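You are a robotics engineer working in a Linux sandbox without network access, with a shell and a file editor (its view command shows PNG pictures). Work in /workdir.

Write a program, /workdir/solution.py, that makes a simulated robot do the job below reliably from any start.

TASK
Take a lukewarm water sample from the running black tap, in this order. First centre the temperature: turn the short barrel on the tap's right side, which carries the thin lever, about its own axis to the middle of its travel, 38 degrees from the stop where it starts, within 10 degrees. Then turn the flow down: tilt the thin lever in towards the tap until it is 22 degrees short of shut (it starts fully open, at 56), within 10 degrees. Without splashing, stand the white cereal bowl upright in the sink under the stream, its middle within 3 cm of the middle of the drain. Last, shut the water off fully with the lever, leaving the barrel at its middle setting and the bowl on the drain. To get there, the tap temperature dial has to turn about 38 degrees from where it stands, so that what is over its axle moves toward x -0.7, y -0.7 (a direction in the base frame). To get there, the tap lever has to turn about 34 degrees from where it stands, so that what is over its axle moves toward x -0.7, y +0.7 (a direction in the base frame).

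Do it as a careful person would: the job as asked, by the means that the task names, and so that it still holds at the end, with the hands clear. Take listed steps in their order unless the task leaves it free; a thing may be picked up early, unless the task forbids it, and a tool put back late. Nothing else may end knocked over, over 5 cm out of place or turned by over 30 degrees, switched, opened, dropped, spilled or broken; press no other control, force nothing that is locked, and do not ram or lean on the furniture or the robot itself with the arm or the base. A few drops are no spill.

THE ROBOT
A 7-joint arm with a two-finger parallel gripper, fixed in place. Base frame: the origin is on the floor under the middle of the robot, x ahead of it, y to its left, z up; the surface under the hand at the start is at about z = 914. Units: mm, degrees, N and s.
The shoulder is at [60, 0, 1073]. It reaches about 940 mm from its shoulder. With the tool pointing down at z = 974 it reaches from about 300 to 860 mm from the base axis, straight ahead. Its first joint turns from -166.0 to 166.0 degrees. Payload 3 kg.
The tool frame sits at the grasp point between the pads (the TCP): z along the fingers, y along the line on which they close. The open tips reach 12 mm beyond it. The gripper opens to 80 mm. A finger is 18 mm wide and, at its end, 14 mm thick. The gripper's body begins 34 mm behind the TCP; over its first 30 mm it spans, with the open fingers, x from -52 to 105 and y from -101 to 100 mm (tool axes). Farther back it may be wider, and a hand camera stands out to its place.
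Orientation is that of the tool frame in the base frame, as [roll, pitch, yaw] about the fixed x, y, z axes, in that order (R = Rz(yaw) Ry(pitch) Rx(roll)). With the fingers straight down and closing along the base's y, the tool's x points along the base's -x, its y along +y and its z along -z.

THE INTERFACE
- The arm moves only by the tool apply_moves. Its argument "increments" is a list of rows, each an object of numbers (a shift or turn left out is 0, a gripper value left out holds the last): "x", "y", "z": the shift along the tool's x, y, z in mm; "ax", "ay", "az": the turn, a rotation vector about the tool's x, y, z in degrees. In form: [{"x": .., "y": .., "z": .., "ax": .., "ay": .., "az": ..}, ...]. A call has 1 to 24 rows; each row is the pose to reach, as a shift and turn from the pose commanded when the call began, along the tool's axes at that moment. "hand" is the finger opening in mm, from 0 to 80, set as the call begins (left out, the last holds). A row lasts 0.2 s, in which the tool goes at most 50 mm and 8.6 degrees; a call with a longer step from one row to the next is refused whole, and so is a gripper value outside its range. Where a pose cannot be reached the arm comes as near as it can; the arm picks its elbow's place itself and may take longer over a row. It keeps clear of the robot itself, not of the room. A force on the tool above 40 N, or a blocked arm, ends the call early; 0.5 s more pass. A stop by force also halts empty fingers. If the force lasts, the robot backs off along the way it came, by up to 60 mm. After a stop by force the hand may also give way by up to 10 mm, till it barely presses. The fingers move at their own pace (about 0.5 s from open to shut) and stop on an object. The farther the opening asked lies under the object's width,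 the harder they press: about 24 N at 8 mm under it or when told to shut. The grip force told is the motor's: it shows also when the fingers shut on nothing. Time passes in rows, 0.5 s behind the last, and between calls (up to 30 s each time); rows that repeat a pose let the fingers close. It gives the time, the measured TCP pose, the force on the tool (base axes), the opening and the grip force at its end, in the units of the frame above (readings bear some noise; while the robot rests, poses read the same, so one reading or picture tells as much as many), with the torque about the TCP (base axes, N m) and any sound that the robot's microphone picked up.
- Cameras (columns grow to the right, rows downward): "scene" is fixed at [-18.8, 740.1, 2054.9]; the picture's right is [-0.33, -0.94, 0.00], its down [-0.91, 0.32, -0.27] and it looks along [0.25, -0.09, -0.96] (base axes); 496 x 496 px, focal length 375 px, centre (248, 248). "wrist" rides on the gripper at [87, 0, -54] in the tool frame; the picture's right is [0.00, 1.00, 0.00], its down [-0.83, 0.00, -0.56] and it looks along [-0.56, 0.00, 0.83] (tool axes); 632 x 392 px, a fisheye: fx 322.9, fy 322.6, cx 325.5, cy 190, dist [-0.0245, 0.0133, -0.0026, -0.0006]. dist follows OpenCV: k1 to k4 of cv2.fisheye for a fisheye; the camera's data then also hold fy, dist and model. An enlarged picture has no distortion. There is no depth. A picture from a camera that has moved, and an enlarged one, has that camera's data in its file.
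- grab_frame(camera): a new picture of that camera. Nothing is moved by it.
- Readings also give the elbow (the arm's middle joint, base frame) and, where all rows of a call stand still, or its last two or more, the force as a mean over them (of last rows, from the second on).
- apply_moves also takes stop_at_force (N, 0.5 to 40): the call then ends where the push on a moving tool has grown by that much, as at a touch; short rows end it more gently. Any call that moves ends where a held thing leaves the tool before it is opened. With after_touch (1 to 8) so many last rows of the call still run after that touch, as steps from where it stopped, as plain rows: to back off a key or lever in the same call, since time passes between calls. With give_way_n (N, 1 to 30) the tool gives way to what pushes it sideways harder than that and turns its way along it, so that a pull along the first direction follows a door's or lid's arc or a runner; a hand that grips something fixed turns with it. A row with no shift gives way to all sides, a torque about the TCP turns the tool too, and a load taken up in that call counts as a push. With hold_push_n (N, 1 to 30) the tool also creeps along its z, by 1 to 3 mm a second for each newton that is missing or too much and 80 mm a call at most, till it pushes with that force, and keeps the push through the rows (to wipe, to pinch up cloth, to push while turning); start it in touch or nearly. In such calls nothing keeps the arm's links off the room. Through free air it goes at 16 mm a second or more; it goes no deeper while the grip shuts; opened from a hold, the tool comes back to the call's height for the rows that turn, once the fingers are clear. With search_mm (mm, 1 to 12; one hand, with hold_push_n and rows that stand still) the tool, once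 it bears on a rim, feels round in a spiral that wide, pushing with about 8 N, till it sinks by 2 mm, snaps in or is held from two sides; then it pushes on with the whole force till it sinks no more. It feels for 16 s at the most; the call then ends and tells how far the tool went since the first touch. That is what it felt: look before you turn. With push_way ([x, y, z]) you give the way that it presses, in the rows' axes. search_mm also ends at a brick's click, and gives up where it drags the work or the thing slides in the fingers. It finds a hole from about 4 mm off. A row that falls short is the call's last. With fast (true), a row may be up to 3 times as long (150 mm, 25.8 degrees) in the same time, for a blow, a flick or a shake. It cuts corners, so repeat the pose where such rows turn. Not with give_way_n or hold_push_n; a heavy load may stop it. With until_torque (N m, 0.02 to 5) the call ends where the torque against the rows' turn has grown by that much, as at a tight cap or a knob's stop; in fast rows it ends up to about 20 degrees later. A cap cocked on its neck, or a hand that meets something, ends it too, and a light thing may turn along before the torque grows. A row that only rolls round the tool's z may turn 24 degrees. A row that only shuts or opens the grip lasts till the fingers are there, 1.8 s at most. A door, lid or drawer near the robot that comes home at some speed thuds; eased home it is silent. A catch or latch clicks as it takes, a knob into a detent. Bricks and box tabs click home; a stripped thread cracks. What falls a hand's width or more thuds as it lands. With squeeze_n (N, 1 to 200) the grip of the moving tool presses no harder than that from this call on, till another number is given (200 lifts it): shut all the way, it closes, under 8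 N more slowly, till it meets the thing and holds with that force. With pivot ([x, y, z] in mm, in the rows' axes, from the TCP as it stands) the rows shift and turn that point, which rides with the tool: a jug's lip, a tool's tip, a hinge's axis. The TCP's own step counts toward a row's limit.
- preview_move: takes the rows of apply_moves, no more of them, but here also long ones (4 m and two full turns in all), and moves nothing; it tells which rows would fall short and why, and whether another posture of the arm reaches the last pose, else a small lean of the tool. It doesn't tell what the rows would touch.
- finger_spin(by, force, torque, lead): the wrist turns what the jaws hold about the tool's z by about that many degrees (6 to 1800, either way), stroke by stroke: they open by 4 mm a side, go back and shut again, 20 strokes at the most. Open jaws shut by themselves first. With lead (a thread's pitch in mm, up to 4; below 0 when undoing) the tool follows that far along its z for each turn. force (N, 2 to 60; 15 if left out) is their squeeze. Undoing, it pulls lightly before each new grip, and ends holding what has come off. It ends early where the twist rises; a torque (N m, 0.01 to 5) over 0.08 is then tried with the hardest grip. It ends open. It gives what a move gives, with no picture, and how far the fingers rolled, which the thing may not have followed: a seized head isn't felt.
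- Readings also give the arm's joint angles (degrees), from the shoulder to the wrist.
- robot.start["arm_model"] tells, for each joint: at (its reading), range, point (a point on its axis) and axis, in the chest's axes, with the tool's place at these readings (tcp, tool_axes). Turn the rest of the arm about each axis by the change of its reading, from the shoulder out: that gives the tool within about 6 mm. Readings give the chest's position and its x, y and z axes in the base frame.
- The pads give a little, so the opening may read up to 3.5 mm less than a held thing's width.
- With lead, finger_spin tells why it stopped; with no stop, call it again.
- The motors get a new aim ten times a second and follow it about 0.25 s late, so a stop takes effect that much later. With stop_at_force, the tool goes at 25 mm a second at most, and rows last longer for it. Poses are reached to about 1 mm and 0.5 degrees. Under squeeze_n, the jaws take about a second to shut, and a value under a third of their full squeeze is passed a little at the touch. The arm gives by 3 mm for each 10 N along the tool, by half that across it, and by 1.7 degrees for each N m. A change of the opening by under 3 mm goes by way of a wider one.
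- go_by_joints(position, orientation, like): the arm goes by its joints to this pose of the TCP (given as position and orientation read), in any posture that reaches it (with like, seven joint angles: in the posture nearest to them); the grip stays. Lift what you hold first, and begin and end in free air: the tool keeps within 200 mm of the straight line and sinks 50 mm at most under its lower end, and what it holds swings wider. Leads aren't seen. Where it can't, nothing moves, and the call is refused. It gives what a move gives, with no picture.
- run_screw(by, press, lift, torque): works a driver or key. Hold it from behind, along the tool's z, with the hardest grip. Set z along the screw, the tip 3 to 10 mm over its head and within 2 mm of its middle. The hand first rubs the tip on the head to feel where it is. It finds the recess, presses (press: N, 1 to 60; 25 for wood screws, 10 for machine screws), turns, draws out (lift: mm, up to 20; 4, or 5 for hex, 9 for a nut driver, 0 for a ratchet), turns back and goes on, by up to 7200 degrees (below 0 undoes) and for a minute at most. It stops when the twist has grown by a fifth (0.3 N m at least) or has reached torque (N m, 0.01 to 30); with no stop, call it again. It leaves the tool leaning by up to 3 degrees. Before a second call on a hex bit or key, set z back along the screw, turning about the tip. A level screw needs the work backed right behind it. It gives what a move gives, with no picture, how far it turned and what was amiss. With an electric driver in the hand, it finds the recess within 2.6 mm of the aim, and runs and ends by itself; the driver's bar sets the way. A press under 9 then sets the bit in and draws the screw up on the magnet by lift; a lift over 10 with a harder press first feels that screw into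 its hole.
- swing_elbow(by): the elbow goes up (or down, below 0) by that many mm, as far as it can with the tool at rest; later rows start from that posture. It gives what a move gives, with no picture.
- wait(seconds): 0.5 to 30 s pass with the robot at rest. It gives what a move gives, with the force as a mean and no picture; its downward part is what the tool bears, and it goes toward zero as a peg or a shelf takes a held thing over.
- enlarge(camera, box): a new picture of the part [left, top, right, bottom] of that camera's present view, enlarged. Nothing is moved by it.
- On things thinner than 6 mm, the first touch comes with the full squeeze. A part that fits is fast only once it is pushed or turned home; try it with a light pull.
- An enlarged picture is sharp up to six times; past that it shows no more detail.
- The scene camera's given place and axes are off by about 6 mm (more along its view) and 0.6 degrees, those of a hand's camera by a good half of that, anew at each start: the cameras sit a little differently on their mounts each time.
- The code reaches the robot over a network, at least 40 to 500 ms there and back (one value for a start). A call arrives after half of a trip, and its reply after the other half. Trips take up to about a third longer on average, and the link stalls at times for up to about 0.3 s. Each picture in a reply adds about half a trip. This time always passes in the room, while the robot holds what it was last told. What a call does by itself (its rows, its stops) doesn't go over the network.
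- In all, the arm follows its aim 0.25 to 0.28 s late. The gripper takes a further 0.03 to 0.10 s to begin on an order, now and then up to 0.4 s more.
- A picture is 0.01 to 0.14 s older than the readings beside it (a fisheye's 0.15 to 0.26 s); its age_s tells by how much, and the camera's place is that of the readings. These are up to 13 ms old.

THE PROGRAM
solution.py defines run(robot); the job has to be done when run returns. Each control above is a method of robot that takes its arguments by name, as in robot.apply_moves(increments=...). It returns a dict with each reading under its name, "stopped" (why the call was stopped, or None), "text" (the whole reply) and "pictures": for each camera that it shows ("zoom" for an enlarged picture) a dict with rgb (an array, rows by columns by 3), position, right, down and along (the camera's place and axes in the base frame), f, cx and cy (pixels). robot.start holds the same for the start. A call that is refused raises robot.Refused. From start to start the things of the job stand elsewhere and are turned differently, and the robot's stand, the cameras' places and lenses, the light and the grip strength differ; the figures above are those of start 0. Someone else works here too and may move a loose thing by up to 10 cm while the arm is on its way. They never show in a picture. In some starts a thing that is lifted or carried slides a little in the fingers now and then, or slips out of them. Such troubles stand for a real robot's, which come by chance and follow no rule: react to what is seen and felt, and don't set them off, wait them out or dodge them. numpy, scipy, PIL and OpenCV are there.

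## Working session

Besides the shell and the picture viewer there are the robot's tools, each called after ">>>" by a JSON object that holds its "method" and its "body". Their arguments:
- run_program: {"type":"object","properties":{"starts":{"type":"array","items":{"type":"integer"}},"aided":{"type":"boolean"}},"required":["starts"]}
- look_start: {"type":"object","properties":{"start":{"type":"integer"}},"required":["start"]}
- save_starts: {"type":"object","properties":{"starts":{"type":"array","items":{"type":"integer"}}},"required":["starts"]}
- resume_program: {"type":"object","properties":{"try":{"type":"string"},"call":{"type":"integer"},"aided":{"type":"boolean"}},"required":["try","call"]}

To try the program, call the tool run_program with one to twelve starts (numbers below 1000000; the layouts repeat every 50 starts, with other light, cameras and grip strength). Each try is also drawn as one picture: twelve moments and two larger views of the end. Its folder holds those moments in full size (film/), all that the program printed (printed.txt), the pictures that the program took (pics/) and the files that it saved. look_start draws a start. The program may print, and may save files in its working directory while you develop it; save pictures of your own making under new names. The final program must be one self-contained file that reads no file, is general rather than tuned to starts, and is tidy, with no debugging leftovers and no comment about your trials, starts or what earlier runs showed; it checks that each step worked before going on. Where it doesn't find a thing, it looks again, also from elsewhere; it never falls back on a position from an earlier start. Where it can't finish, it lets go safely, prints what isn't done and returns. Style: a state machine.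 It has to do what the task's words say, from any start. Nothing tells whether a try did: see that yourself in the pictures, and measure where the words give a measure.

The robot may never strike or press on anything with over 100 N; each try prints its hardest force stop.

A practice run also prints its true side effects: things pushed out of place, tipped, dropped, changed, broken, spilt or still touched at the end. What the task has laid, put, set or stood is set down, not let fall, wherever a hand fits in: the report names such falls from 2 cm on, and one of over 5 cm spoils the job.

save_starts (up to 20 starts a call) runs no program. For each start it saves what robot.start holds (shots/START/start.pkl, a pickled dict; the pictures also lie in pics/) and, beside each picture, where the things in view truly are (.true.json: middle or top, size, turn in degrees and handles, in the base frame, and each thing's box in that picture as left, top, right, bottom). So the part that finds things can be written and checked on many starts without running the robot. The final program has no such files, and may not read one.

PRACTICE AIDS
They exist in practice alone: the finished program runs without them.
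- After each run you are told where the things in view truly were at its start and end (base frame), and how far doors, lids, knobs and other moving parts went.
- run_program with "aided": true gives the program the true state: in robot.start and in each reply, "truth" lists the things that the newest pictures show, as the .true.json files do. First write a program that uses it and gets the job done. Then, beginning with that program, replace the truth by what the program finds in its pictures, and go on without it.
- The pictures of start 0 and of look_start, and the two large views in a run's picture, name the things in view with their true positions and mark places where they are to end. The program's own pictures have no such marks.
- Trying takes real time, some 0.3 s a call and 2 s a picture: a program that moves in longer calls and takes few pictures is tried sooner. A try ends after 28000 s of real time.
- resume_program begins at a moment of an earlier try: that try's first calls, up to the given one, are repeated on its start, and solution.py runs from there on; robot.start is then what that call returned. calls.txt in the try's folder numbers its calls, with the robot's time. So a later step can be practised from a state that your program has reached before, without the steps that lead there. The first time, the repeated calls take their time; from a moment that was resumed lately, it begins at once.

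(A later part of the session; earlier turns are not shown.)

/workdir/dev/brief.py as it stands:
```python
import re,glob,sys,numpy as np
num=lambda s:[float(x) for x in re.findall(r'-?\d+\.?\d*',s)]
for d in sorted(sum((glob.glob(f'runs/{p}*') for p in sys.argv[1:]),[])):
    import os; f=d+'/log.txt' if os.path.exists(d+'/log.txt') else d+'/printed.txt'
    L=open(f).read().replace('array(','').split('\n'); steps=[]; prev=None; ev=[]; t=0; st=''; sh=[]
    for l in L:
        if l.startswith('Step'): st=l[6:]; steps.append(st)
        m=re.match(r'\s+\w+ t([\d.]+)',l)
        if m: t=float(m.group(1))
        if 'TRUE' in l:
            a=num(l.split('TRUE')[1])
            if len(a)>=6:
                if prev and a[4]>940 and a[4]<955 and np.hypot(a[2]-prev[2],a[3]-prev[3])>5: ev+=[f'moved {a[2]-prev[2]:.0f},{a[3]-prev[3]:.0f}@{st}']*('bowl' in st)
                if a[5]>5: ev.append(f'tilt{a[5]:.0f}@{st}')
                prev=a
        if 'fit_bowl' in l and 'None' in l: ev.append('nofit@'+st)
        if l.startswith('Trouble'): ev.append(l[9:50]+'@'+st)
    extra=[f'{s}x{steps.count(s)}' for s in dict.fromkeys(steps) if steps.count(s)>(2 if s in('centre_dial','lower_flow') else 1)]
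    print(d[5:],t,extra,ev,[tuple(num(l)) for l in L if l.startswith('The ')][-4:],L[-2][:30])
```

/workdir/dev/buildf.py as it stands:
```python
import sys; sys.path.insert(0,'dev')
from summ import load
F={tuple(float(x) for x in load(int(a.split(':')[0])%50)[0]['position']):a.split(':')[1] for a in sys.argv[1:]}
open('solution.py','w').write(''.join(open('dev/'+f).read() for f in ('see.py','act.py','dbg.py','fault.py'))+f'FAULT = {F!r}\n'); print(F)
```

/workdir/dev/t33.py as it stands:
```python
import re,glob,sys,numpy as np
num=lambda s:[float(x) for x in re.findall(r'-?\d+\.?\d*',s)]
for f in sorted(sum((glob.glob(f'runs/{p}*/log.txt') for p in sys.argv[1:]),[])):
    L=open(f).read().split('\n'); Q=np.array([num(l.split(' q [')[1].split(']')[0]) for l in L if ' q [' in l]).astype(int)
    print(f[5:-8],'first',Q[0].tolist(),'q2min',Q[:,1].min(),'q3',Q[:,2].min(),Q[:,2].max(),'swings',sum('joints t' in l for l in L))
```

>>> {"method": "run_program", "body": {"starts": [169,231,210,227,206,214,233,207], "aided": true}}

```text
start 169: the program ran to its end; ended at 146 s after 70 calls; force stops 0; side effects: none; picture: runs/027_start169/film.png
truly, at the start (base frame, mm): tap temperature dial middle [755.0, 485.0, 975.0], turned to 0.0 degrees (shut 0.0, open 75.0); tap lever middle [755.0, 455.0, 1003.0], turned to 56.0 degrees (shut 0.0, open 56.0); cereal bowl middle [454.0, 72.0, 948.0], turned 9.0 degrees; sink top [490.0, 550.0, 695.0], turned -90.0 degrees; flip lid middle [616.0, 18.0, 1085.0], turned to 112.0 degrees (shut 0.0, open 125.0); dish soap bottle middle [600.0, 18.0, 992.0], turned -90.0 degrees
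truly, at the end (base frame, mm): tap temperature dial middle [755.0, 485.0, 975.0], turned to 38.0 degrees (shut 0.0, open 75.0); tap lever middle [729.0, 483.0, 1009.0], turned to -0.0 degrees (shut 0.0, open 56.0); cereal bowl middle [592.0, 549.0, 719.0], turned 47.0 degrees; sink top [490.0, 550.0, 695.0], turned -90.0 degrees; sprayer trigger middle [731.0, 231.0, 1032.0], slid to -0.0 (shut 0.0, open 5.0); side sprayer middle [767.0, 239.0, 999.0], turned -90.0 degrees; flip lid middle [616.0, 18.0, 1085.0], turned to 112.0 degrees (shut 0.0, open 125.0); dish soap bottle middle [600.0, 18.0, 992.0], turned -90.0 degrees; hand-written notice middle [830.0, 529.0, 1157.0], turned -90.0 degrees
truly, parts that move: tap temperature dial turns from 0 (shut) to 75 (open) degrees: 0 at the start, 0 to 42.6 on the way, 38 at the end; tap lever turns from 0 (shut) to 56 (open) degrees: 56 at the start, 0 to 56 on the way, -0 at the end; flip lid turns from 0 (shut) to 125 (open) degrees: 112 at the start, 112 to 112 on the way, 112 at the end; sprayer trigger slides from 0 (shut) to 5 (open) mm: -0 at the start, -0 to -0 on the way, -0 at the end; soap pump slides from 0 (shut) to 14 (open) mm: -0 at the start, -0 to -0 on the way, -0 at the end; sash window slides from 0 (shut) to 380 (open) mm: -0 at the start, -0 to -0 on the way, -0 at the end
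shut_off Done.

start 231: the program ran to its end; ended at 145 s after 70 calls; force stops 0; side effects: none; picture: runs/027_start231/film.png
truly, at the start (base frame, mm): tap temperature dial middle [585.0, -755.0, 975.0], turned to 0.0 degrees (shut 0.0, open 75.0); tap lever middle [555.0, -755.0, 1003.0], turned to 56.0 degrees (shut 0.0, open 56.0); cereal bowl middle [176.0, -432.0, 948.0], turned -92.0 degrees; sink top [650.0, -490.0, 695.0], turned 180.0 degrees
truly, at the end (base frame, mm): tap temperature dial middle [585.0, -755.0, 975.0], turned to 37.4 degrees (shut 0.0, open 75.0); tap lever middle [583.0, -729.0, 1009.0], turned to 0.0 degrees (shut 0.0, open 56.0); cereal bowl middle [648.0, -593.0, 719.0], turned -83.0 degrees; sink top [650.0, -490.0, 695.0], turned 180.0 degrees; sprayer trigger middle [331.0, -731.0, 1032.0], slid to -0.0 (shut 0.0, open 5.0); side sprayer middle [338.0, -768.0, 999.0], turned 180.0 degrees; dish soap bottle middle [160.0, -682.0, 992.0], turned 180.0 degrees; flip lid middle [160.0, -698.0, 1085.0], turned to 112.0 degrees (shut 0.0, open 125.0); hand-written notice middle [628.0, -830.0, 1157.0], turned 180.0 degrees
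truly, parts that move: tap temperature dial turns from 0 (shut) to 75 (open) degrees: 0 at the start, 0 to 38.7 on the way, 37.4 at the end; tap lever turns from 0 (shut) to 56 (open) degrees: 56 at the start, 0 to 56 on the way, 0 at the end; flip lid turns from 0 (shut) to 125 (open) degrees: 112 at the start, 112 to 112 on the way, 112 at the end; sprayer trigger slides from 0 (shut) to 5 (open) mm: -0 at the start, -0 to -0 on the way, -0 at the end; soap pump slides from 0 (shut) to 14 (open) mm: -0 at the start, -0 to -0 on the way, -0 at the end; sash window slides from 0 (shut) to 380 (open) mm: -0 at the start, -0 to -0 on the way, -0 at the end
shut_off Done.

start 210: the program ran to its end; ended at 171 s after 75 calls; force stops 0; side effects: none; picture: runs/027_start210/film.png
truly, at the start (base frame, mm): tap temperature dial middle [474.0, 736.0, 975.0], turned to 0.0 degrees (shut 0.0, open 75.0); tap lever middle [495.0, 714.0, 1003.0], turned to 56.0 degrees (shut 0.0, open 56.0); cereal bowl middle [688.0, 213.0, 948.0], turned -53.0 degrees; sink top [240.0, 594.0, 695.0], turned -45.0 degrees
truly, at the end (base frame, mm): tap temperature dial middle [474.0, 736.0, 975.0], turned to 37.9 degrees (shut 0.0, open 75.0); tap lever middle [457.0, 715.0, 1009.0], turned to -0.0 degrees (shut 0.0, open 56.0); cereal bowl middle [315.0, 664.0, 719.0], turned -75.0 degrees; sink top [240.0, 594.0, 695.0], turned -45.0 degrees; sprayer trigger middle [636.0, 539.0, 1032.0], slid to -0.0 (shut 0.0, open 5.0); side sprayer middle [657.0, 570.0, 999.0], turned -45.0 degrees; flip lid middle [743.0, 386.0, 1085.0], turned to 112.0 degrees (shut 0.0, open 125.0); dish soap bottle middle [731.0, 375.0, 992.0], turned -45.0 degrees;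 hand-written notice middle [496.0, 819.0, 1157.0], turned -45.0 degrees
truly, parts that move: tap temperature dial turns from 0 (shut) to 75 (open) degrees: 0 at the start, 0 to 39.8 on the way, 37.9 at the end; tap lever turns from 0 (shut) to 56 (open) degrees: 56 at the start, 0 to 56 on the way, -0 at the end; sprayer trigger slides from 0 (shut) to 5 (open) mm: -0 at the start, -0 to -0 on the way, -0 at the end; flip lid turns from 0 (shut) to 125 (open) degrees: 112 at the start, 112 to 112 on the way, 112 at the end; soap pump slides from 0 (shut) to 14 (open) mm: -0 at the start, -0 to -0 on the way, -0 at the end; sash window slides from 0 (shut) to 380 (open) mm: -0 at the start, -0 to -0 on the way, -0 at the end
shut_off Done.

start 227: the program ran to its end; ended at 178 s after 86 calls; force stops 0; side effects: none; picture: runs/027_start227/film.png
truly, at the start (base frame, mm): tap temperature dial middle [877.0, -332.0, 975.0], turned to 0.0 degrees (shut 0.0, open 75.0); tap lever middle [856.0, -354.0, 1003.0], turned to 56.0 degrees (shut 0.0, open 56.0); cereal bowl middle [294.0, -576.0, 948.0], turned 130.0 degrees; sink top [735.0, -99.0, 695.0], turned -135.0 degrees
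truly, at the end (base frame, mm): tap temperature dial middle [877.0, -332.0, 975.0], turned to 37.4 degrees (shut 0.0, open 75.0); tap lever middle [857.0, -315.0, 1009.0], turned to 0.0 degrees (shut 0.0, open 56.0); cereal bowl middle [807.0, -174.0, 719.0], turned 108.0 degrees; sink top [735.0, -99.0, 695.0], turned -135.0 degrees; sprayer trigger middle [680.0, -495.0, 1032.0], slid to -0.0 (shut 0.0, open 5.0); side sprayer middle [712.0, -515.0, 999.0], turned -135.0 degrees; hand-written notice middle [960.0, -354.0, 1157.0], turned -135.0 degrees
truly, parts that move: tap temperature dial turns from 0 (shut) to 75 (open) degrees: 0 at the start, 0 to 40.4 on the way, 37.4 at the end; tap lever turns from 0 (shut) to 56 (open) degrees: 56 at the start, 0 to 56 on the way, 0 at the end; sprayer trigger slides from 0 (shut) to 5 (open) mm: -0 at the start, -0 to -0 on the way, -0 at the end; soap pump slides from 0 (shut) to 14 (open) mm: -0 at the start, -0 to -0 on the way, -0 at the end; sash window slides from 0 (shut) to 380 (open) mm: -0 at the start, -0 to -0 on the way, -0 at the end; flip lid turns from 0 (shut) to 125 (open) degrees: 112 at the start, 112 to 112 on the way, 112 at the end
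carry_bowl Trouble: stopped in row 8: the held thing left the tool; the commanded pose is now the measured one
shut_off Done.

start 206: the program ran to its end; ended at 156 s after 73 calls; force stops 0; side effects: none; picture: runs/027_start206/film.png
truly, at the start (base frame, mm): tap temperature dial middle [402.0, 807.0, 975.0], turned to 0.0 degrees (shut 0.0, open 75.0); tap lever middle [424.0, 785.0, 1003.0], turned to 56.0 degrees (shut 0.0, open 56.0); cereal bowl middle [625.0, 207.0, 948.0], turned 45.0 degrees; sink top [169.0, 665.0, 695.0], turned -45.0 degrees; sprayer trigger middle [565.0, 610.0, 1032.0], slid to -0.0 (shut 0.0, open 5.0); side sprayer middle [586.0, 641.0, 999.0], turned -45.0 degrees
truly, at the end (base frame, mm): tap temperature dial middle [402.0, 807.0, 975.0], turned to 36.5 degrees (shut 0.0, open 75.0); tap lever middle [386.0, 787.0, 1010.0], turned to -0.0 degrees (shut 0.0, open 56.0); cereal bowl middle [243.0, 736.0, 719.0], turned 23.0 degrees; sink top [169.0, 665.0, 695.0], turned -45.0 degrees; sprayer trigger middle [565.0, 610.0, 1032.0], slid to -0.0 (shut 0.0, open 5.0); side sprayer middle [586.0, 641.0, 999.0], turned -45.0 degrees; hand-written notice middle [425.0, 890.0, 1157.0], turned -45.0 degrees
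truly, parts that move: tap temperature dial turns from 0 (shut) to 75 (open) degrees: 0 at the start, 0 to 36.6 on the way, 36.5 at the end; tap lever turns from 0 (shut) to 56 (open) degrees: 56 at the start, 0 to 56 on the way, -0 at the end; sprayer trigger slides from 0 (shut) to 5 (open) mm: -0 at the start, -0 to -0 on the way, -0 at the end; soap pump slides from 0 (shut) to 14 (open) mm: -0 at the start, -0 to -0 on the way, -0 at the end; sash window slides from 0 (shut) to 380 (open) mm: -0 at the start, -0 to -0 on the way, -0 at the end; flip lid turns from 0 (shut) to 125 (open) degrees: 112 at the start, 112 to 112 on the way, 112 at the end
shut_off Done.

start 214: the program ran to its end; ended at 137 s after 71 calls; force stops 0; side effects: none; picture: runs/027_start214/film.png
truly, at the start (base frame, mm): tap temperature dial middle [912.0, -155.0, 975.0], turned to 0.0 degrees (shut 0.0, open 75.0); tap lever middle [891.0, -177.0, 1003.0], turned to 56.0 degrees (shut 0.0, open 56.0); cereal bowl middle [250.0, -160.0, 948.0], turned -138.0 degrees; sink top [771.0, 78.0, 695.0], turned -135.0 degrees
truly, at the end (base frame, mm): tap temperature dial middle [912.0, -155.0, 975.0], turned to 38.2 degrees (shut 0.0, open 75.0); tap lever middle [892.0, -138.0, 1009.0], turned to 0.0 degrees (shut 0.0, open 56.0); cereal bowl middle [841.0, 4.0, 719.0], turned -26.0 degrees; sink top [771.0, 78.0, 695.0], turned -135.0 degrees; sprayer trigger middle [716.0, -318.0, 1032.0], slid to -0.0 (shut 0.0, open 5.0); side sprayer middle [747.0, -338.0, 999.0], turned -135.0 degrees; hand-written notice middle [996.0, -177.0, 1157.0], turned -135.0 degrees; dish soap bottle middle [500.0, -464.0, 992.0], turned -135.0 degrees; flip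 lid middle [512.0, -476.0, 1085.0], turned to 112.0 degrees (shut 0.0, open 125.0)
truly, parts that move: tap temperature dial turns from 0 (shut) to 75 (open) degrees: 0 at the start, 0 to 40.1 on the way, 38.2 at the end; tap lever turns from 0 (shut) to 56 (open) degrees: 56 at the start, 0 to 56 on the way, 0 at the end; sprayer trigger slides from 0 (shut) to 5 (open) mm: -0 at the start, -0 to -0 on the way, -0 at the end; soap pump slides from 0 (shut) to 14 (open) mm: -0 at the start, -0 to -0 on the way, -0 at the end; flip lid turns from 0 (shut) to 125 (open) degrees: 112 at the start, 112 to 112 on the way, 112 at the end; sash window slides from 0 (shut) to 380 (open) mm: -0 at the start, -0 to -0 on the way, -0 at the end
shut_off Done.

start 233: the program ran to its end; ended at 138 s after 71 calls; force stops 0; side effects: none; picture: runs/027_start233/film.png
truly, at the start (base frame, mm): tap temperature dial middle [948.0, -190.0, 975.0], turned to 0.0 degrees (shut 0.0, open 75.0); tap lever middle [926.0, -212.0, 1003.0], turned to 56.0 degrees (shut 0.0, open 56.0); cereal bowl middle [364.0, -511.0, 948.0], turned -38.0 degrees; sink top [806.0, 43.0, 695.0], turned -135.0 degrees; flip lid middle [604.0, -455.0, 1085.0], turned to 112.0 degrees (shut 0.0, open 125.0); dish soap bottle middle [592.0, -443.0, 992.0], turned -135.0 degrees
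truly, at the end (base frame, mm): tap temperature dial middle [948.0, -190.0, 975.0], turned to 36.5 degrees (shut 0.0, open 75.0); tap lever middle [928.0, -174.0, 1010.0], turned to -0.0 degrees (shut 0.0, open 56.0); cereal bowl middle [877.0, -32.0, 719.0], turned -45.0 degrees; sink top [806.0, 43.0, 695.0], turned -135.0 degrees; sprayer trigger middle [751.0, -353.0, 1032.0], slid to -0.0 (shut 0.0, open 5.0); side sprayer middle [782.0, -374.0, 999.0], turned -135.0 degrees; flip lid middle [604.0, -455.0, 1085.0], turned to 112.0 degrees (shut 0.0, open 125.0); dish soap bottle middle [592.0, -443.0, 992.0], turned -135.0 degrees; hand-written notice middle [1031.0, -213.0, 1157.0], turned -135.0 degrees
truly, parts that move: tap temperature dial turns from 0 (shut) to 75 (open) degrees: 0 at the start, 0 to 37.7 on the way, 36.5 at the end; tap lever turns from 0 (shut) to 56 (open) degrees: 56 at the start, -0 to 56 on the way, -0 at the end; flip lid turns from 0 (shut) to 125 (open) degrees: 112 at the start, 112 to 112 on the way, 112 at the end; sprayer trigger slides from 0 (shut) to 5 (open) mm: -0 at the start, -0 to -0 on the way, -0 at the end; soap pump slides from 0 (shut) to 14 (open) mm: -0 at the start, -0 to -0 on the way, -0 at the end; sash window slides from 0 (shut) to 380 (open) mm: -0 at the start, -0 to -0 on the way, -0 at the end
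shut_off Done.

start 207: the program ran to its end; ended at 136 s after 70 calls; force stops 0; side effects: none; picture: runs/027_start207/film.png
truly, at the start (base frame, mm): tap temperature dial middle [855.0, 385.0, 975.0], turned to 0.0 degrees (shut 0.0, open 75.0); tap lever middle [855.0, 355.0, 1003.0], turned to 56.0 degrees (shut 0.0, open 56.0); cereal bowl middle [709.0, -183.0, 948.0], turned 98.0 degrees; sink top [590.0, 450.0, 695.0], turned -90.0 degrees; sprayer trigger middle [831.0, 131.0, 1032.0], slid to -0.0 (shut 0.0, open 5.0); arrow card middle [835.0, -138.0, 1402.0], turned 180.0 degrees; flip lid middle [880.0, -82.0, 1085.0], turned to 112.0 degrees (shut 0.0, open 125.0)
truly, at the end (base frame, mm): tap temperature dial middle [855.0, 385.0, 975.0], turned to 38.5 degrees (shut 0.0, open 75.0); tap lever middle [828.0, 383.0, 1009.0], turned to 0.0 degrees (shut 0.0, open 56.0); cereal bowl middle [693.0, 448.0, 719.0], turned 81.0 degrees; sink top [590.0, 450.0, 695.0], turned -90.0 degrees; sprayer trigger middle [831.0, 131.0, 1032.0], slid to -0.0 (shut 0.0, open 5.0); side sprayer middle [867.0, 139.0, 999.0], turned -90.0 degrees; hand-written notice middle [930.0, 428.0, 1157.0], turned -90.0 degrees; dish soap bottle middle [864.0, -82.0, 992.0], turned -90.0 degrees; flip lid middle [880.0, -82.0, 1085.0], turned to 112.0 degrees (shut 0.0, open 125.0)
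truly, parts that move: tap temperature dial turns from 0 (shut) to 75 (open) degrees: 0 at the start, 0 to 41.7 on the way, 38.5 at the end; tap lever turns from 0 (shut) to 56 (open) degrees: 56 at the start, -0 to 56 on the way, 0 at the end; sprayer trigger slides from 0 (shut) to 5 (open) mm: -0 at the start, -0 to -0 on the way, -0 at the end; flip lid turns from 0 (shut) to 125 (open) degrees: 112 at the start, 112 to 112 on the way, 112 at the end; soap pump slides from 0 (shut) to 14 (open) mm: -0 at the start, -0 to -0 on the way, -0 at the end; sash window slides from 0 (shut) to 380 (open) mm: -0 at the start, -0 to -0 on the way, -0 at the end
shut_off Done.
```

```bash
cd /workdir; python3 dev/brief.py 027; python3 dev/t33.py 027; sed -n '/Step: pick_bowl/,$p' runs/027_start227/log.txt | cut -c1-260 | head -80
```

```text
027_start169 145.9 [] [] [(55.5, 39.7), (25.0, 39.1), (2.0, 2.0), (-0.5, 37.6)] Done.
027_start206 155.4 [] [] [(56.6, 34.1), (22.7, 36.4), (0.0, 1.0), (0.1, 36.1)] Done.
027_start207 135.8 [] [] [(55.7, 40.1), (25.2, 38.8), (2.0, 4.0), (-0.3, 38.3)] Done.
027_start210 170.5 [] [] [(56.3, 39.2), (22.2, 38.5), (1.0, 3.0), (-0.0, 37.6)] Done.
027_start214 137.3 [] [] [(55.6, 40.2), (24.2, 38.6), (0.0, 2.0), (-0.1, 38.2)] Done.
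027_start227 178.2 ['find_bowlx2', 'reach_bowlx2', 'pick_bowlx2', 'carry_bowlx2'] ['stopped in row 8: the held thing left the@carry_bowl', 'moved -57,-1@find_bowl'] [(56.5, 39.4), (22.1, 38.1), (1.0, 3.0), (-0.1, 36.7)] Done.
027_start231 145.4 [] [] [(56.2, 36.4), (21.5, 38.5), (1.0, 1.0), (-0.2, 36.8)] Done.
027_start233 138.1 [] [] [(56.2, 37.0), (21.9, 37.1), (1.0, 2.0), (0.0, 36.3)] Done.
027_start169 first [10, -52, 27, 141, 23, 66, -6] q2min -52 q3 -4 27 swings 2
027_start206 first [75, -46, -13, 142, -5, 62, -11] q2min -46 q3 -23 58 swings 4
027_start207 first [17, -41, 3, 139, 9, 61, -18] q2min -41 q3 -9 51 swings 1
027_start210 first [47, -43, -5, 140, 10, 65, -37] q2min -43 q3 -13 109 swings 6
027_start214 first [8, -44, -6, 141, -10, 61, 17] q2min -44 q3 -15 22 swings 2
027_start227 first [-23, -38, -8, 137, 3, 60, -21] q2min -38 q3 -28 58 swings 4
027_start231 first [-32, -35, -12, 134, -13, 58, 17] q2min -36 q3 -12 25 swings 2
027_start233 first [-18, -36, 12, 135, 6, 58, 4] q2min -36 q3 -47 24 swings 2
Step: pick_bowl
    mv t94.9 6 {'hand': 40} [-322.1 -644.9 1019.2] F [ 0.4  0.  -0.1] T [-0.7 -0.7  0. ] op 40.1 q [-46, -6, -26, 139, -4, 26, -111]  
    pic 13 wrist TRUE [21.8, 38.4] (array([-234.9, -652.7,  948. ]), 0) True
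       fit_bowl ((array([-236.2, -653.1,  950.1]), 'foot', array([-236. , -653. ,  916.1]), 'lean', array([-0.2, -0.2])), [0.99])
    mv t96.8 2 {} [-317.4 -647.  1004.1] F [ 0.1 -0.5  0.2] T [-2.9  2.8  0. ] op 40.1 q [-45, -3, -26, 139, -2, 24, -112]  
    mv t99.3 6 {'stop_at_force': 8} [-304.7 -653.1  966.1] F [ 0.7 -0.1  0.1] T [2.1 0.7 0. ] op 40.1 q [-45, 4, -25, 138, 6, 18, -118]  
    mv t101.2 4 {'hand': 0, 'squeeze_n': 200} [-304.9 -653.1  965.2] F [-0.3  0.8  0. ] T [-1.5 15.5  1. ] op 10.2 q [-45, 4, -25, 138, 6, 19, -118]  
    mv t103.0 5 {} [-305.2 -652.6  995.1] F [ 0.5 -0.5 -2.9] T [ 2.7 19.8  1. ] op 10.2 q [-44, 0, -26, 137, 1, 22, -115]  
    pic 14 wrist TRUE [21.8, 38.4] (array([-234.2, -654.8,  979. ]), 1) True
       fit_bowl ((array([-234.7, -656. ,  980.1]), 'foot', array([-233.5, -655.7,  946.1]), 'lean', array([-2.1, -0.5])), [0.95])
Step: carry_bowl
    mv t106.0 24 {} [-395.4 -610.  1002.6] F [-0.1  0.3 -0.6] T [-1.4  2.8  2. ] op 0.2 q [-54, -17, -18, 154, -15, 25, -103] stopped in row 8: the held thing left the tool; the commanded pose is now the measured one 
Trouble: stopped in row 8: the held thing left the tool; the commanded pose is now the measured one
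    mv t107.7 3 {'hand': 36} [-395.5 -610.7 1002.5] F [-0.   0.4 -0.2] T [ 0.  -1.4  0. ] op 35.9 q [-54, -17, -18, 154, -14, 25, -103]  
    mv t108.9 2 {} [-409.8 -603.4 1049. ] F [ 0.1 -0.6 -1. ] T [0. 0. 0.] op 35.9 q [-54, -26, -17, 154, -15, 34, -103]  
Step: find_bowl
    pic 15 scene TRUE [21.8, 38.4] (array([-291.4, -656. ,  948. ]), 0) True
       fit_bowl ((array([-279.9, -661.6,  948.2]), 'foot', array([-279.9, -661.9,  914.2]), 'lean', array([-0. ,  0.6])), [0.88])
Step: reach_bowl
    mv t112.0 8 {'hand': 40} [-349.1 -663.6 1139.4] F [-0.4  0.1  0.7] T [ 1.4 -2.8 -1. ] op 40.1 q [-50, -18, -22, 132, -8, 45, -111]  
    pic 16 wrist TRUE [21.8, 38.4] (array([-291.4, -656. ,  948. ]), 0) True
       fit_bowl ((array([-292.4, -655.9,  950. ]), 'foot', array([-292.6, -655.4,  916. ]), 'lean', array([ 0.2, -0.7])), [0.97])
Step: pick_bowl
    mv t114.7 6 {'hand': 40} [-376.8 -648.4 1018.3] F [ 0.2 -0.4  0.2] T [5.6 1.5 3. ] op 40.1 q [-50, -14, -25, 148, -8, 26, -111]  
    pic 17 wrist TRUE [21.8, 38.4] (array([-291.4, -656. ,  948. ]), 0) True
       fit_bowl ((array([-292.5, -656.7,  950. ]), 'foot', array([-292.4, -656.5,  916. ]), 'lean', array([-0.3, -0.3])), [0.93])
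    mv t116.8 2 {} [-374.1 -651.4 1003.2] F [-0.4  0.5  0.1] T [-2.1 -2.1 -3. ] op 40.1 q [-49, -11, -26, 148, -8, 22, -112]  
    mv t119.3 6 {'stop_at_force': 8} [-361.8 -657.4  966.6] F [ 0.3  0.6 -0.1] T [-1.4 -4.3  1. ] op 40.1 q [-46, -4, -28, 147, 0, 16, -118]  
    mv t121.3 4 {'hand': 0, 'squeeze_n': 200} [-362.  -657.3  966.4] F [0.2 0.6 0.2] T [ 2.7 17.   2. ] op 9.8 q [-46, -4, -28, 147, -1, 17, -117]  
    mv t123.2 5 {} [-361.9 -657.2  995.8] F [-0.7 -0.1 -4. ] T [-3.  18.4  1. ] op 9.9 q [-47, -8, -28, 146, -4, 22, -114]  
    pic 18 wrist TRUE [21.8, 38.4] (array([-290. , -657.4,  977. ]), 1) True
       fit_bowl ((array([-290.6, -658.8,  978.4]), 'foot', array([-289.8, -659.3,  944.4]), 'lean', array([-1.4,  0.8])), [0.97])
Step: carry_bowl
    mv t129.6 24 {} [-289.2 -213.3  925. ] F [ 0.8  0.  -2.8] T [12.6 21.3  2. ] op 9.7 q [-40, 13, 18, 128, -34, 39, -15]  
    mv t131.7 6 {} [-284.3 -205.5  836.9] F [ 0.8 -0.8 -3.3] T [11.1 19.9  0. ] op 9.7 q [-38, 25, 16, 125, -46, 33, -4]  
    pic 19 wrist TRUE [21.8, 38.4] (array([-218.6, -233.9,  815. ]), 1) True
       fit_bowl ((array([-221.5, -234.7,  817.6]), 'foot', array([-222. , -234.3,  783.6]), 'lean', array([ 0.8, -0.7])), [0.93])
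    mv t134.7 7 {} [-316.8  -49.   846.5] F [-0.6  0.3 -2.6] T [ 6.9 21.3  1. ] op 9.7 q [-27, 31, 22, 113, -47, 42, 2]  
    mv t137.2 8 {} [-235.4   24.9  785.8] F [-1.1 -1.  -3.9] T [ 8.3 22.7  3. ] op 9.7 q [-20, 54, 19, 83, -46, 49, -5]  
Step: set_bowl
    mv t138.5 2 {} [-229.1   14.4  757.2] F [ 1.2 -0.3 -3.1] T [ 8.2 28.4 -2. ] op 9.7 q [-20, 57, 17, 81, -47, 47, -4]  
    mv t140.6 8 {'stop_at_force': 6} [-230.3   13.7  741.3] F [-0.6  0.1 -3.2] T [ 3.4 21.9 -6. ] op 9.7 q [-19, 59, 16, 81, -47, 46, -3] stopped in row 6: the force on the tool changed by as much as was asked; the commanded pose now lies on the row's line, as
    mv t142.2 3 {'hand': 36} [-229.3   14.1  741.1] F [0.1 0.  0.1] T [ 0.7 -0.7  2. ] op 35.9 q [-19, 59, 16, 80, -47, 46, -3]  
    mv t143.5 2 {} [-241.6   22.5  786.8] F [ 0.1  0.8 -0.5] T [-1.4 -1.4  0. ] op 35.9 q [-19, 53, 18, 84, -46, 49, -4]  
Step: check_bowl
    mv t145.4 5 {} [-297.    10.2  870.4] F [-0.2  0.2 -0.1] T [-4.2 -1.4  0. ] op 35.9 q [-21, 36, 21, 101, -43, 49, -5]  
    pic 20 wrist TRUE [21.8, 38.4] (array([-161.8,   -5.1,  719. ]), 3) True
       fit_bowl ((array([-163.5,   -6. ,  721. ]), 'foot', array([-161.6,   -6.7,  687.1]), 'lean', array([-3.2,  1.2])), [0.87])
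The bowl is 1 mm off the drain and leans 3 degrees.
Step: shut_off
    mv t147.8 4 {} [-318.3  -95.6  972.1] F [ 0.4 -1.3  0. ] T [-0.7  0.7 -3. ] op 35.9 q [-30, 13, 23, 119, -32, 51, -11]  
    mv t150.9 11 {'hand': 80} [-198.5 -139.4 1050.4] F [ 0.3 -0.1 -0.5] T [3.5 2.2 1. ] op 80.1 q [-38, 12, 17, 121, -13, 15, 12]  
    joints t152.5 [-200.  -140.2 1049.4] like [-61, 14, 39, 120, -28, 17, 23] q [-60, 14, 39, 120, -28, 16, 23] 
    mv t156.0 13 {'hand': 30} [ -60.7 -101.7 1052.6] F [0.3 0.  0.6] T [-2.8 -0.   1. ] op 29.8 q [-59, 44, 45, 87, -47, 22, -48]  
    mv t158.6 5 {'stop_at_force': 8} [ -33.5  -86.1 1017.8] F [ 0.1  0.6 -0.3] T [-0.7 -0.7 -2. ] op 29.8 q [-54, 51, 41, 78, -48, 23, -49]  
    mv t161.7 4 {'hand': 0, 'squeeze_n': 6} [ -33.5  -86.4 1017.9] F [ 0.4 -0.3  1.2] T [-1.4 -2.8  1. ] op 11.1 q [-54, 51, 41, 78, -48, 23, -49]  
    mv t163.3 4 {'hand': 0, 'squeeze_n': 24} [ -33.5  -86.4 1017.9] F [-0.3  0.4 -0.2] T [ 1.4 -4.2 -1. ] op 11.1 q [-54, 51, 41, 78, -48, 23, -49]  
    mv t166.6 12 {'stop_at_force': 14} [ -35.3  -68.  1020.9] F [ 0.7 -0.1 -1.6] T [ 0.  0. -9.] op 11.1 q [-50, 51, 40, 75, -48, 24, -46] stopped in row 12: the force on the tool changed by as much as was asked; the commanded pose now lies on the row's line, 
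    mv t168.5 5 {} [ -35.2  -68.  1021.1] F [-1.8 -9.8  0. ] T [-1.4  1.4 -2. ] op 11.1 q [-50, 52, 40, 75, -48, 24, -46]  
    mv t170.6 3 {'hand': 30} [ -35.2  -68.  1021.1] F [-0.8 -0.1  0.1] T [-0.7 -0.7  2. ] op 30.0 q [-50, 51, 40, 75, -48, 24, -46]  
    mv t172.2 3 {} [-104.8 -102.1 1110.5] F [-0.   0.7 -0.9] T [0. 0. 1.] op 30.0 q [-65, 32, 49, 96, -40, 22, -47]  
    mv t175.7 13 {'hand': 80} [-202.2 -140.  1051. ] F [ 0.1  0.  -0.2] T [-2.1 -3.6  0. ] op 80.2 q [-58, 13, 36, 120, -26, 17, 22]  
    pic 21 wrist TRUE [0.0, 37.4] (array([-161.8,   -5.1,  719. ]), 3) True
       fit_lever (array([-0.1, 36.7]), [1.0, 1.0, 1.0])
The lever is at -0.1 and the barrel at 36.7 degrees.
    mv t178.2 3 {} [-263.9 -209.7 1068.9] F [ 1.  -0.4  0.7] T [ 0.  -1.4 -1. ] op 80.2 q [-71, -6, 47, 134, 21, 21, -24]  
Done.
```

View /workdir/runs/027_start227/film.png

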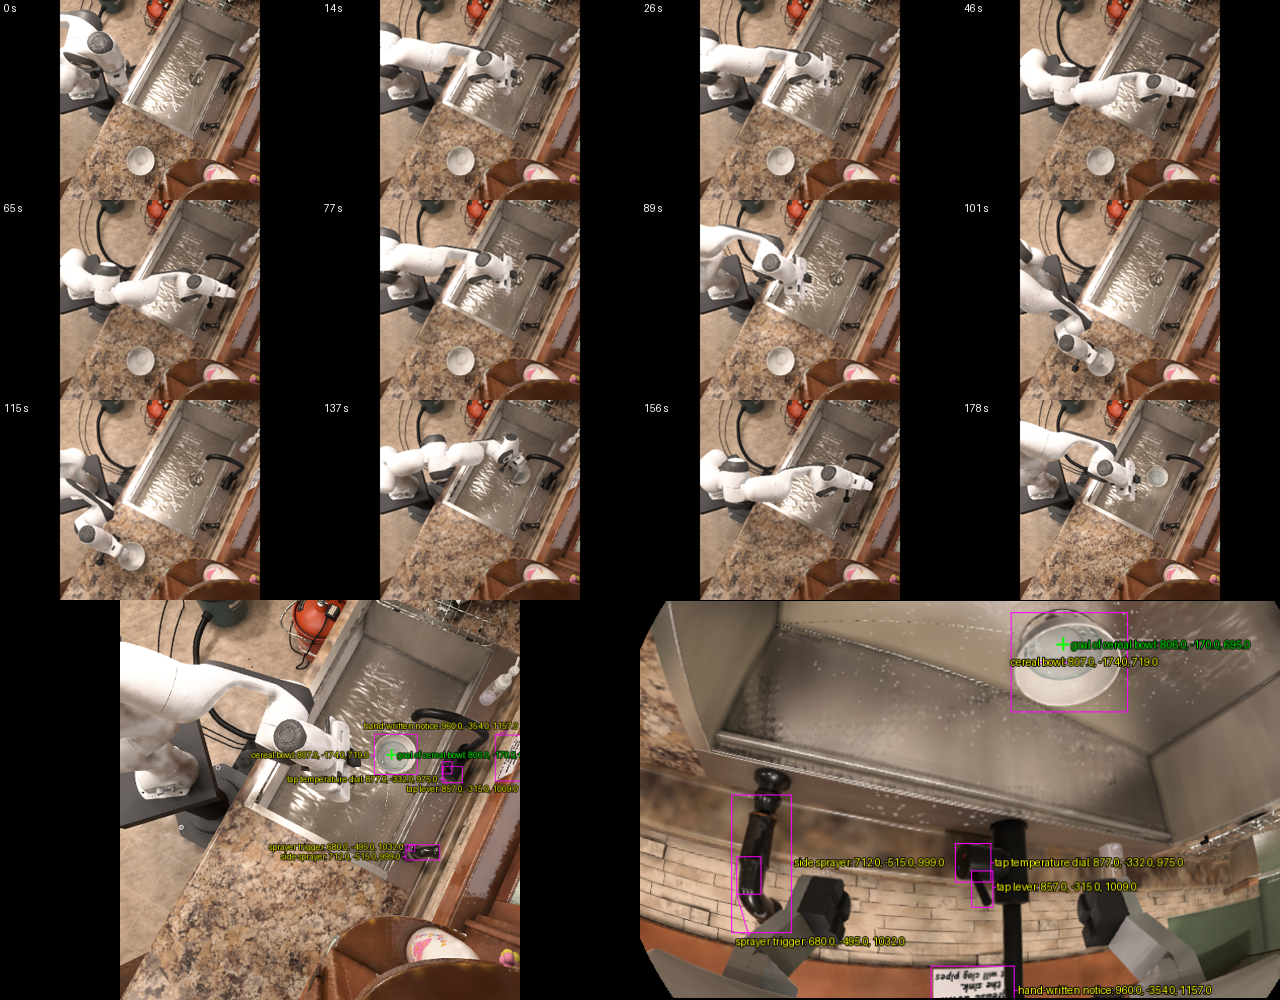

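```bash
cd /workdir; python3 dev/buildf.py "31:wait/12" "27:wait/14" "9:drain/[11,0]" "7:drain/[0,-11]" "34:drain/[-10,4]" "0:drop/z<800"
```

```text
{(510.2, -185.5, 1245.6): 'wait/12', (385.2, 17.5, 1152.3): 'wait/14', (274.1, 487.9, 1166.4): 'drain/[11,0]', (357.1, 152.5, 1210.3): 'drain/[0,-11]', (532.3, -80.8, 1185.9): 'drain/[-10,4]', (507.7, 189.4, 1217.6): 'drop/z<800'}
```

>>> {"method": "run_program", "body": {"starts": [31,27,9,7,34,0], "aided": true}}

```text
start 31: the program ran to its end; ended at 203 s after 111 calls; force stops 0; side effects: none; picture: runs/028_start31/film.png
truly, at the start (base frame, mm): tap temperature dial middle [585.0, -755.0, 975.0], turned to 0.0 degrees (shut 0.0, open 75.0); tap lever middle [555.0, -755.0, 1003.0], turned to 56.0 degrees (shut 0.0, open 56.0); cereal bowl middle [176.0, -432.0, 948.0], turned -92.0 degrees; sink top [650.0, -490.0, 695.0], turned -180.0 degrees
truly, at the end (base frame, mm): tap temperature dial middle [585.0, -755.0, 975.0], turned to 37.6 degrees (shut 0.0, open 75.0); tap lever middle [583.0, -729.0, 1009.0], turned to 0.0 degrees (shut 0.0, open 56.0); cereal bowl middle [648.0, -591.0, 719.0], turned -80.0 degrees; sink top [650.0, -490.0, 695.0], turned -180.0 degrees; sprayer trigger middle [331.0, -731.0, 1032.0], slid to -0.0 (shut 0.0, open 5.0); side sprayer middle [339.0, -767.0, 999.0], turned 180.0 degrees; flip lid middle [160.0, -698.0, 1085.0], turned to 112.0 degrees (shut 0.0, open 125.0); dish soap bottle middle [160.0, -682.0, 992.0], turned -180.0 degrees; hand-written notice middle [629.0, -830.0, 1157.0], turned -180.0 degrees
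truly, parts that move: tap temperature dial turns from 0 (shut) to 75 (open) degrees: 0 at the start, 0 to 38.7 on the way, 37.6 at the end; tap lever turns from 0 (shut) to 56 (open) degrees: 56 at the start, 0 to 56 on the way, 0 at the end; flip lid turns from 0 (shut) to 125 (open) degrees: 112 at the start, 112 to 112 on the way, 112 at the end; sprayer trigger slides from 0 (shut) to 5 (open) mm: -0 at the start, -0 to -0 on the way, -0 at the end; soap pump slides from 0 (shut) to 14 (open) mm: -0 at the start, -0 to -0 on the way, -0 at the end; sash window slides from 0 (shut) to 380 (open) mm: -0 at the start, -0 to -0 on the way, -0 at the end
FAULT: waited 12
pick_bowl Trouble: the arm fell short of its aim
shut_off Done.

start 27: the program ran to its end; ended at 170 s after 84 calls; force stops 0; side effects: none; picture: runs/028_start27/film.png
truly, at the start (base frame, mm): tap temperature dial middle [877.0, -332.0, 975.0], turned to 0.0 degrees (shut 0.0, open 75.0); tap lever middle [856.0, -354.0, 1003.0], turned to 56.0 degrees (shut 0.0, open 56.0); cereal bowl middle [294.0, -576.0, 948.0], turned 130.0 degrees; sink top [735.0, -99.0, 695.0], turned -135.0 degrees
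truly, at the end (base frame, mm): tap temperature dial middle [877.0, -332.0, 975.0], turned to 38.5 degrees (shut 0.0, open 75.0); tap lever middle [857.0, -315.0, 1009.0], turned to 0.0 degrees (shut 0.0, open 56.0); cereal bowl middle [799.0, -167.0, 721.0], turned 105.0 degrees; sink top [735.0, -99.0, 695.0], turned -135.0 degrees; sprayer trigger middle [680.0, -495.0, 1032.0], slid to -0.0 (shut 0.0, open 5.0); side sprayer middle [712.0, -515.0, 999.0], turned -135.0 degrees; hand-written notice middle [960.0, -354.0, 1157.0], turned -135.0 degrees
truly, parts that move: tap temperature dial turns from 0 (shut) to 75 (open) degrees: 0 at the start, 0 to 41.3 on the way, 38.5 at the end; tap lever turns from 0 (shut) to 56 (open) degrees: 56 at the start, -0 to 56 on the way, 0 at the end; sprayer trigger slides from 0 (shut) to 5 (open) mm: -0 at the start, -0 to -0 on the way, -0 at the end; soap pump slides from 0 (shut) to 14 (open) mm: -0 at the start, -0 to -0 on the way, -0 at the end; sash window slides from 0 (shut) to 380 (open) mm: -0 at the start, -0 to -0 on the way, -0 at the end; flip lid turns from 0 (shut) to 125 (open) degrees: 112 at the start, 112 to 112 on the way, 112 at the end
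FAULT: waited 14
shut_off Done.

start 9: the program ran to its end; ended at 240 s after 120 calls; force stops 0; side effects: none; picture: runs/028_start9/film.png
truly, at the start (base frame, mm): tap temperature dial middle [805.0, 435.0, 975.0], turned to 0.0 degrees (shut 0.0, open 75.0); tap lever middle [805.0, 405.0, 1003.0], turned to 56.0 degrees (shut 0.0, open 56.0); cereal bowl middle [352.0, -131.0, 948.0], turned -100.0 degrees; sink top [540.0, 500.0, 695.0], turned -90.0 degrees
truly, at the end (base frame, mm): tap temperature dial middle [805.0, 435.0, 975.0], turned to 38.1 degrees (shut 0.0, open 75.0); tap lever middle [779.0, 433.0, 1009.0], turned to -0.0 degrees (shut 0.0, open 56.0); cereal bowl middle [653.0, 496.0, 721.0], turned -17.0 degrees; sink top [540.0, 500.0, 695.0], turned -90.0 degrees; sprayer trigger middle [781.0, 181.0, 1032.0], slid to -0.0 (shut 0.0, open 5.0); side sprayer middle [818.0, 189.0, 999.0], turned -90.0 degrees; hand-written notice middle [880.0, 478.0, 1157.0], turned -90.0 degrees; dish soap bottle middle [788.0, -32.0, 992.0], turned -90.0 degrees
truly, parts that move: tap temperature dial turns from 0 (shut) to 75 (open) degrees: 0 at the start, 0 to 38.8 on the way, 38.1 at the end; tap lever turns from 0 (shut) to 56 (open) degrees: 56 at the start, -0 to 56 on the way, -0 at the end; sprayer trigger slides from 0 (shut) to 5 (open) mm: -0 at the start, -0 to -0 on the way, -0 at the end; soap pump slides from 0 (shut) to 14 (open) mm: -0 at the start, -0 to -0 on the way, -0 at the end; flip lid turns from 0 (shut) to 125 (open) degrees: 112 at the start, 112 to 112 on the way, 112 at the end; sash window slides from 0 (shut) to 380 (open) mm: -0 at the start, -0 to -0 on the way, -0 at the end
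FAULT: drain off [11,0]
pick_bowl Trouble: a finger met the bowl
pick_bowl Trouble: a finger met the bowl
shut_off Not done: stand the bowl on the drain

start 7: the program ran to its end; ended at 256 s after 146 calls; force stops 0; side effects: none; picture: runs/028_start7/film.png
truly, at the start (base frame, mm): tap temperature dial middle [855.0, 385.0, 975.0], turned to 0.0 degrees (shut 0.0, open 75.0); tap lever middle [855.0, 355.0, 1003.0], turned to 56.0 degrees (shut 0.0, open 56.0); cereal bowl middle [709.0, -183.0, 948.0], turned 98.0 degrees; sink top [590.0, 450.0, 695.0], turned -90.0 degrees
truly, at the end (base frame, mm): tap temperature dial middle [855.0, 385.0, 975.0], turned to 37.0 degrees (shut 0.0, open 75.0); tap lever middle [829.0, 383.0, 1009.0], turned to 0.0 degrees (shut 0.0, open 56.0); cereal bowl middle [691.0, 434.0, 721.0], turned 101.0 degrees; sink top [590.0, 450.0, 695.0], turned -90.0 degrees; sprayer trigger middle [831.0, 131.0, 1032.0], slid to -0.0 (shut 0.0, open 5.0); side sprayer middle [867.0, 139.0, 999.0], turned -90.0 degrees; hand-written notice middle [930.0, 429.0, 1157.0], turned -90.0 degrees; dish soap bottle middle [864.0, -82.0, 992.0], turned -90.0 degrees; flip lid middle [880.0, -82.0, 1085.0], turned to 112.0 degrees (shut 0.0, open 125.0)
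truly, parts that move: tap temperature dial turns from 0 (shut) to 75 (open) degrees: 0 at the start, 0 to 37.9 on the way, 37 at the end; tap lever turns from 0 (shut) to 56 (open) degrees: 56 at the start, -0 to 56 on the way, 0 at the end; sprayer trigger slides from 0 (shut) to 5 (open) mm: -0 at the start, -0 to -0 on the way, -0 at the end; soap pump slides from 0 (shut) to 14 (open) mm: -0 at the start, -0 to -0 on the way, -0 at the end; flip lid turns from 0 (shut) to 125 (open) degrees: 112 at the start, 112 to 112 on the way, 112 at the end; sash window slides from 0 (shut) to 380 (open) mm: -0 at the start, -0 to -0 on the way, -0 at the end
FAULT: drain off [0,-11]
shut_off Not done: stand the bowl on the drain

start 34: the program ran to its end; ended at 141 s after 77 calls; force stops 0; side effects: none; picture: runs/028_start34/film.png
truly, at the start (base frame, mm): tap temperature dial middle [877.0, -332.0, 975.0], turned to 0.0 degrees (shut 0.0, open 75.0); tap lever middle [855.0, -354.0, 1003.0], turned to 56.0 degrees (shut 0.0, open 56.0); cereal bowl middle [300.0, -625.0, 948.0], turned 141.0 degrees; sink top [735.0, -99.0, 695.0], turned -135.0 degrees
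truly, at the end (base frame, mm): tap temperature dial middle [877.0, -332.0, 975.0], turned to 37.9 degrees (shut 0.0, open 75.0); tap lever middle [857.0, -315.0, 1009.0], turned to -0.0 degrees (shut 0.0, open 56.0); cereal bowl middle [806.0, -171.0, 719.0], turned 128.0 degrees; sink top [735.0, -99.0, 695.0], turned -135.0 degrees; sprayer trigger middle [680.0, -495.0, 1032.0], slid to -0.0 (shut 0.0, open 5.0); side sprayer middle [711.0, -515.0, 999.0], turned -135.0 degrees; dish soap bottle middle [527.0, -579.0, 992.0], turned -135.0 degrees; hand-written notice middle [960.0, -354.0, 1157.0], turned -135.0 degrees
truly, parts that move: tap temperature dial turns from 0 (shut) to 75 (open) degrees: 0 at the start, 0 to 39.3 on the way, 37.9 at the end; tap lever turns from 0 (shut) to 56 (open) degrees: 56 at the start, 0 to 56 on the way, -0 at the end; sprayer trigger slides from 0 (shut) to 5 (open) mm: -0 at the start, -0 to -0 on the way, -0 at the end; flip lid turns from 0 (shut) to 125 (open) degrees: 112 at the start, 112 to 112 on the way, 112 at the end; soap pump slides from 0 (shut) to 14 (open) mm: -0 at the start, -0 to -0 on the way, -0 at the end; sash window slides from 0 (shut) to 380 (open) mm: -0 at the start, -0 to -0 on the way, -0 at the end
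FAULT: drain off [-10,4]
shut_off Done.

start 0: the program ran to its end; ended at 166 s after 90 calls; force stops 0; side effects: none; picture: runs/028_start0/film.png
truly, at the start (base frame, mm): tap temperature dial middle [332.0, 877.0, 975.0], turned to 0.0 degrees (shut 0.0, open 75.0); tap lever middle [354.0, 855.0, 1003.0], turned to 56.0 degrees (shut 0.0, open 56.0); cereal bowl middle [535.0, 188.0, 948.0], turned -51.0 degrees; sink top [99.0, 735.0, 695.0], turned -45.0 degrees; flip lid middle [688.0, 441.0, 1085.0], turned to 112.0 degrees (shut 0.0, open 125.0); dish soap bottle middle [677.0, 429.0, 992.0], turned -45.0 degrees; arrow card middle [688.0, 493.0, 1402.0], turned -135.0 degrees
truly, at the end (base frame, mm): tap temperature dial middle [332.0, 877.0, 975.0], turned to 36.9 degrees (shut 0.0, open 75.0); tap lever middle [315.0, 857.0, 1009.0], turned to -0.0 degrees (shut 0.0, open 56.0); cereal bowl middle [173.0, 807.0, 719.0], turned -13.0 degrees; sink top [99.0, 735.0, 695.0], turned -45.0 degrees; sprayer trigger middle [495.0, 680.0, 1032.0], slid to -0.0 (shut 0.0, open 5.0); side sprayer middle [515.0, 711.0, 999.0], turned -45.0 degrees; hand-written notice middle [354.0, 960.0, 1157.0], turned -45.0 degrees
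truly, parts that move: tap temperature dial turns from 0 (shut) to 75 (open) degrees: 0 at the start, 0 to 37.7 on the way, 36.9 at the end; tap lever turns from 0 (shut) to 56 (open) degrees: 56 at the start, -0 to 56 on the way, -0 at the end; flip lid turns from 0 (shut) to 125 (open) degrees: 112 at the start, 112 to 112 on the way, 112 at the end; sprayer trigger slides from 0 (shut) to 5 (open) mm: -0 at the start, -0 to -0 on the way, -0 at the end; soap pump slides from 0 (shut) to 14 (open) mm: -0 at the start, -0 to -0 on the way, -0 at the end; sash window slides from 0 (shut) to 380 (open) mm: -0 at the start, -0 to -0 on the way, -0 at the end
FAULT: dropping at -220 -235 785
carry_bowl Trouble: the held thing left the tool
shut_off Done.
```

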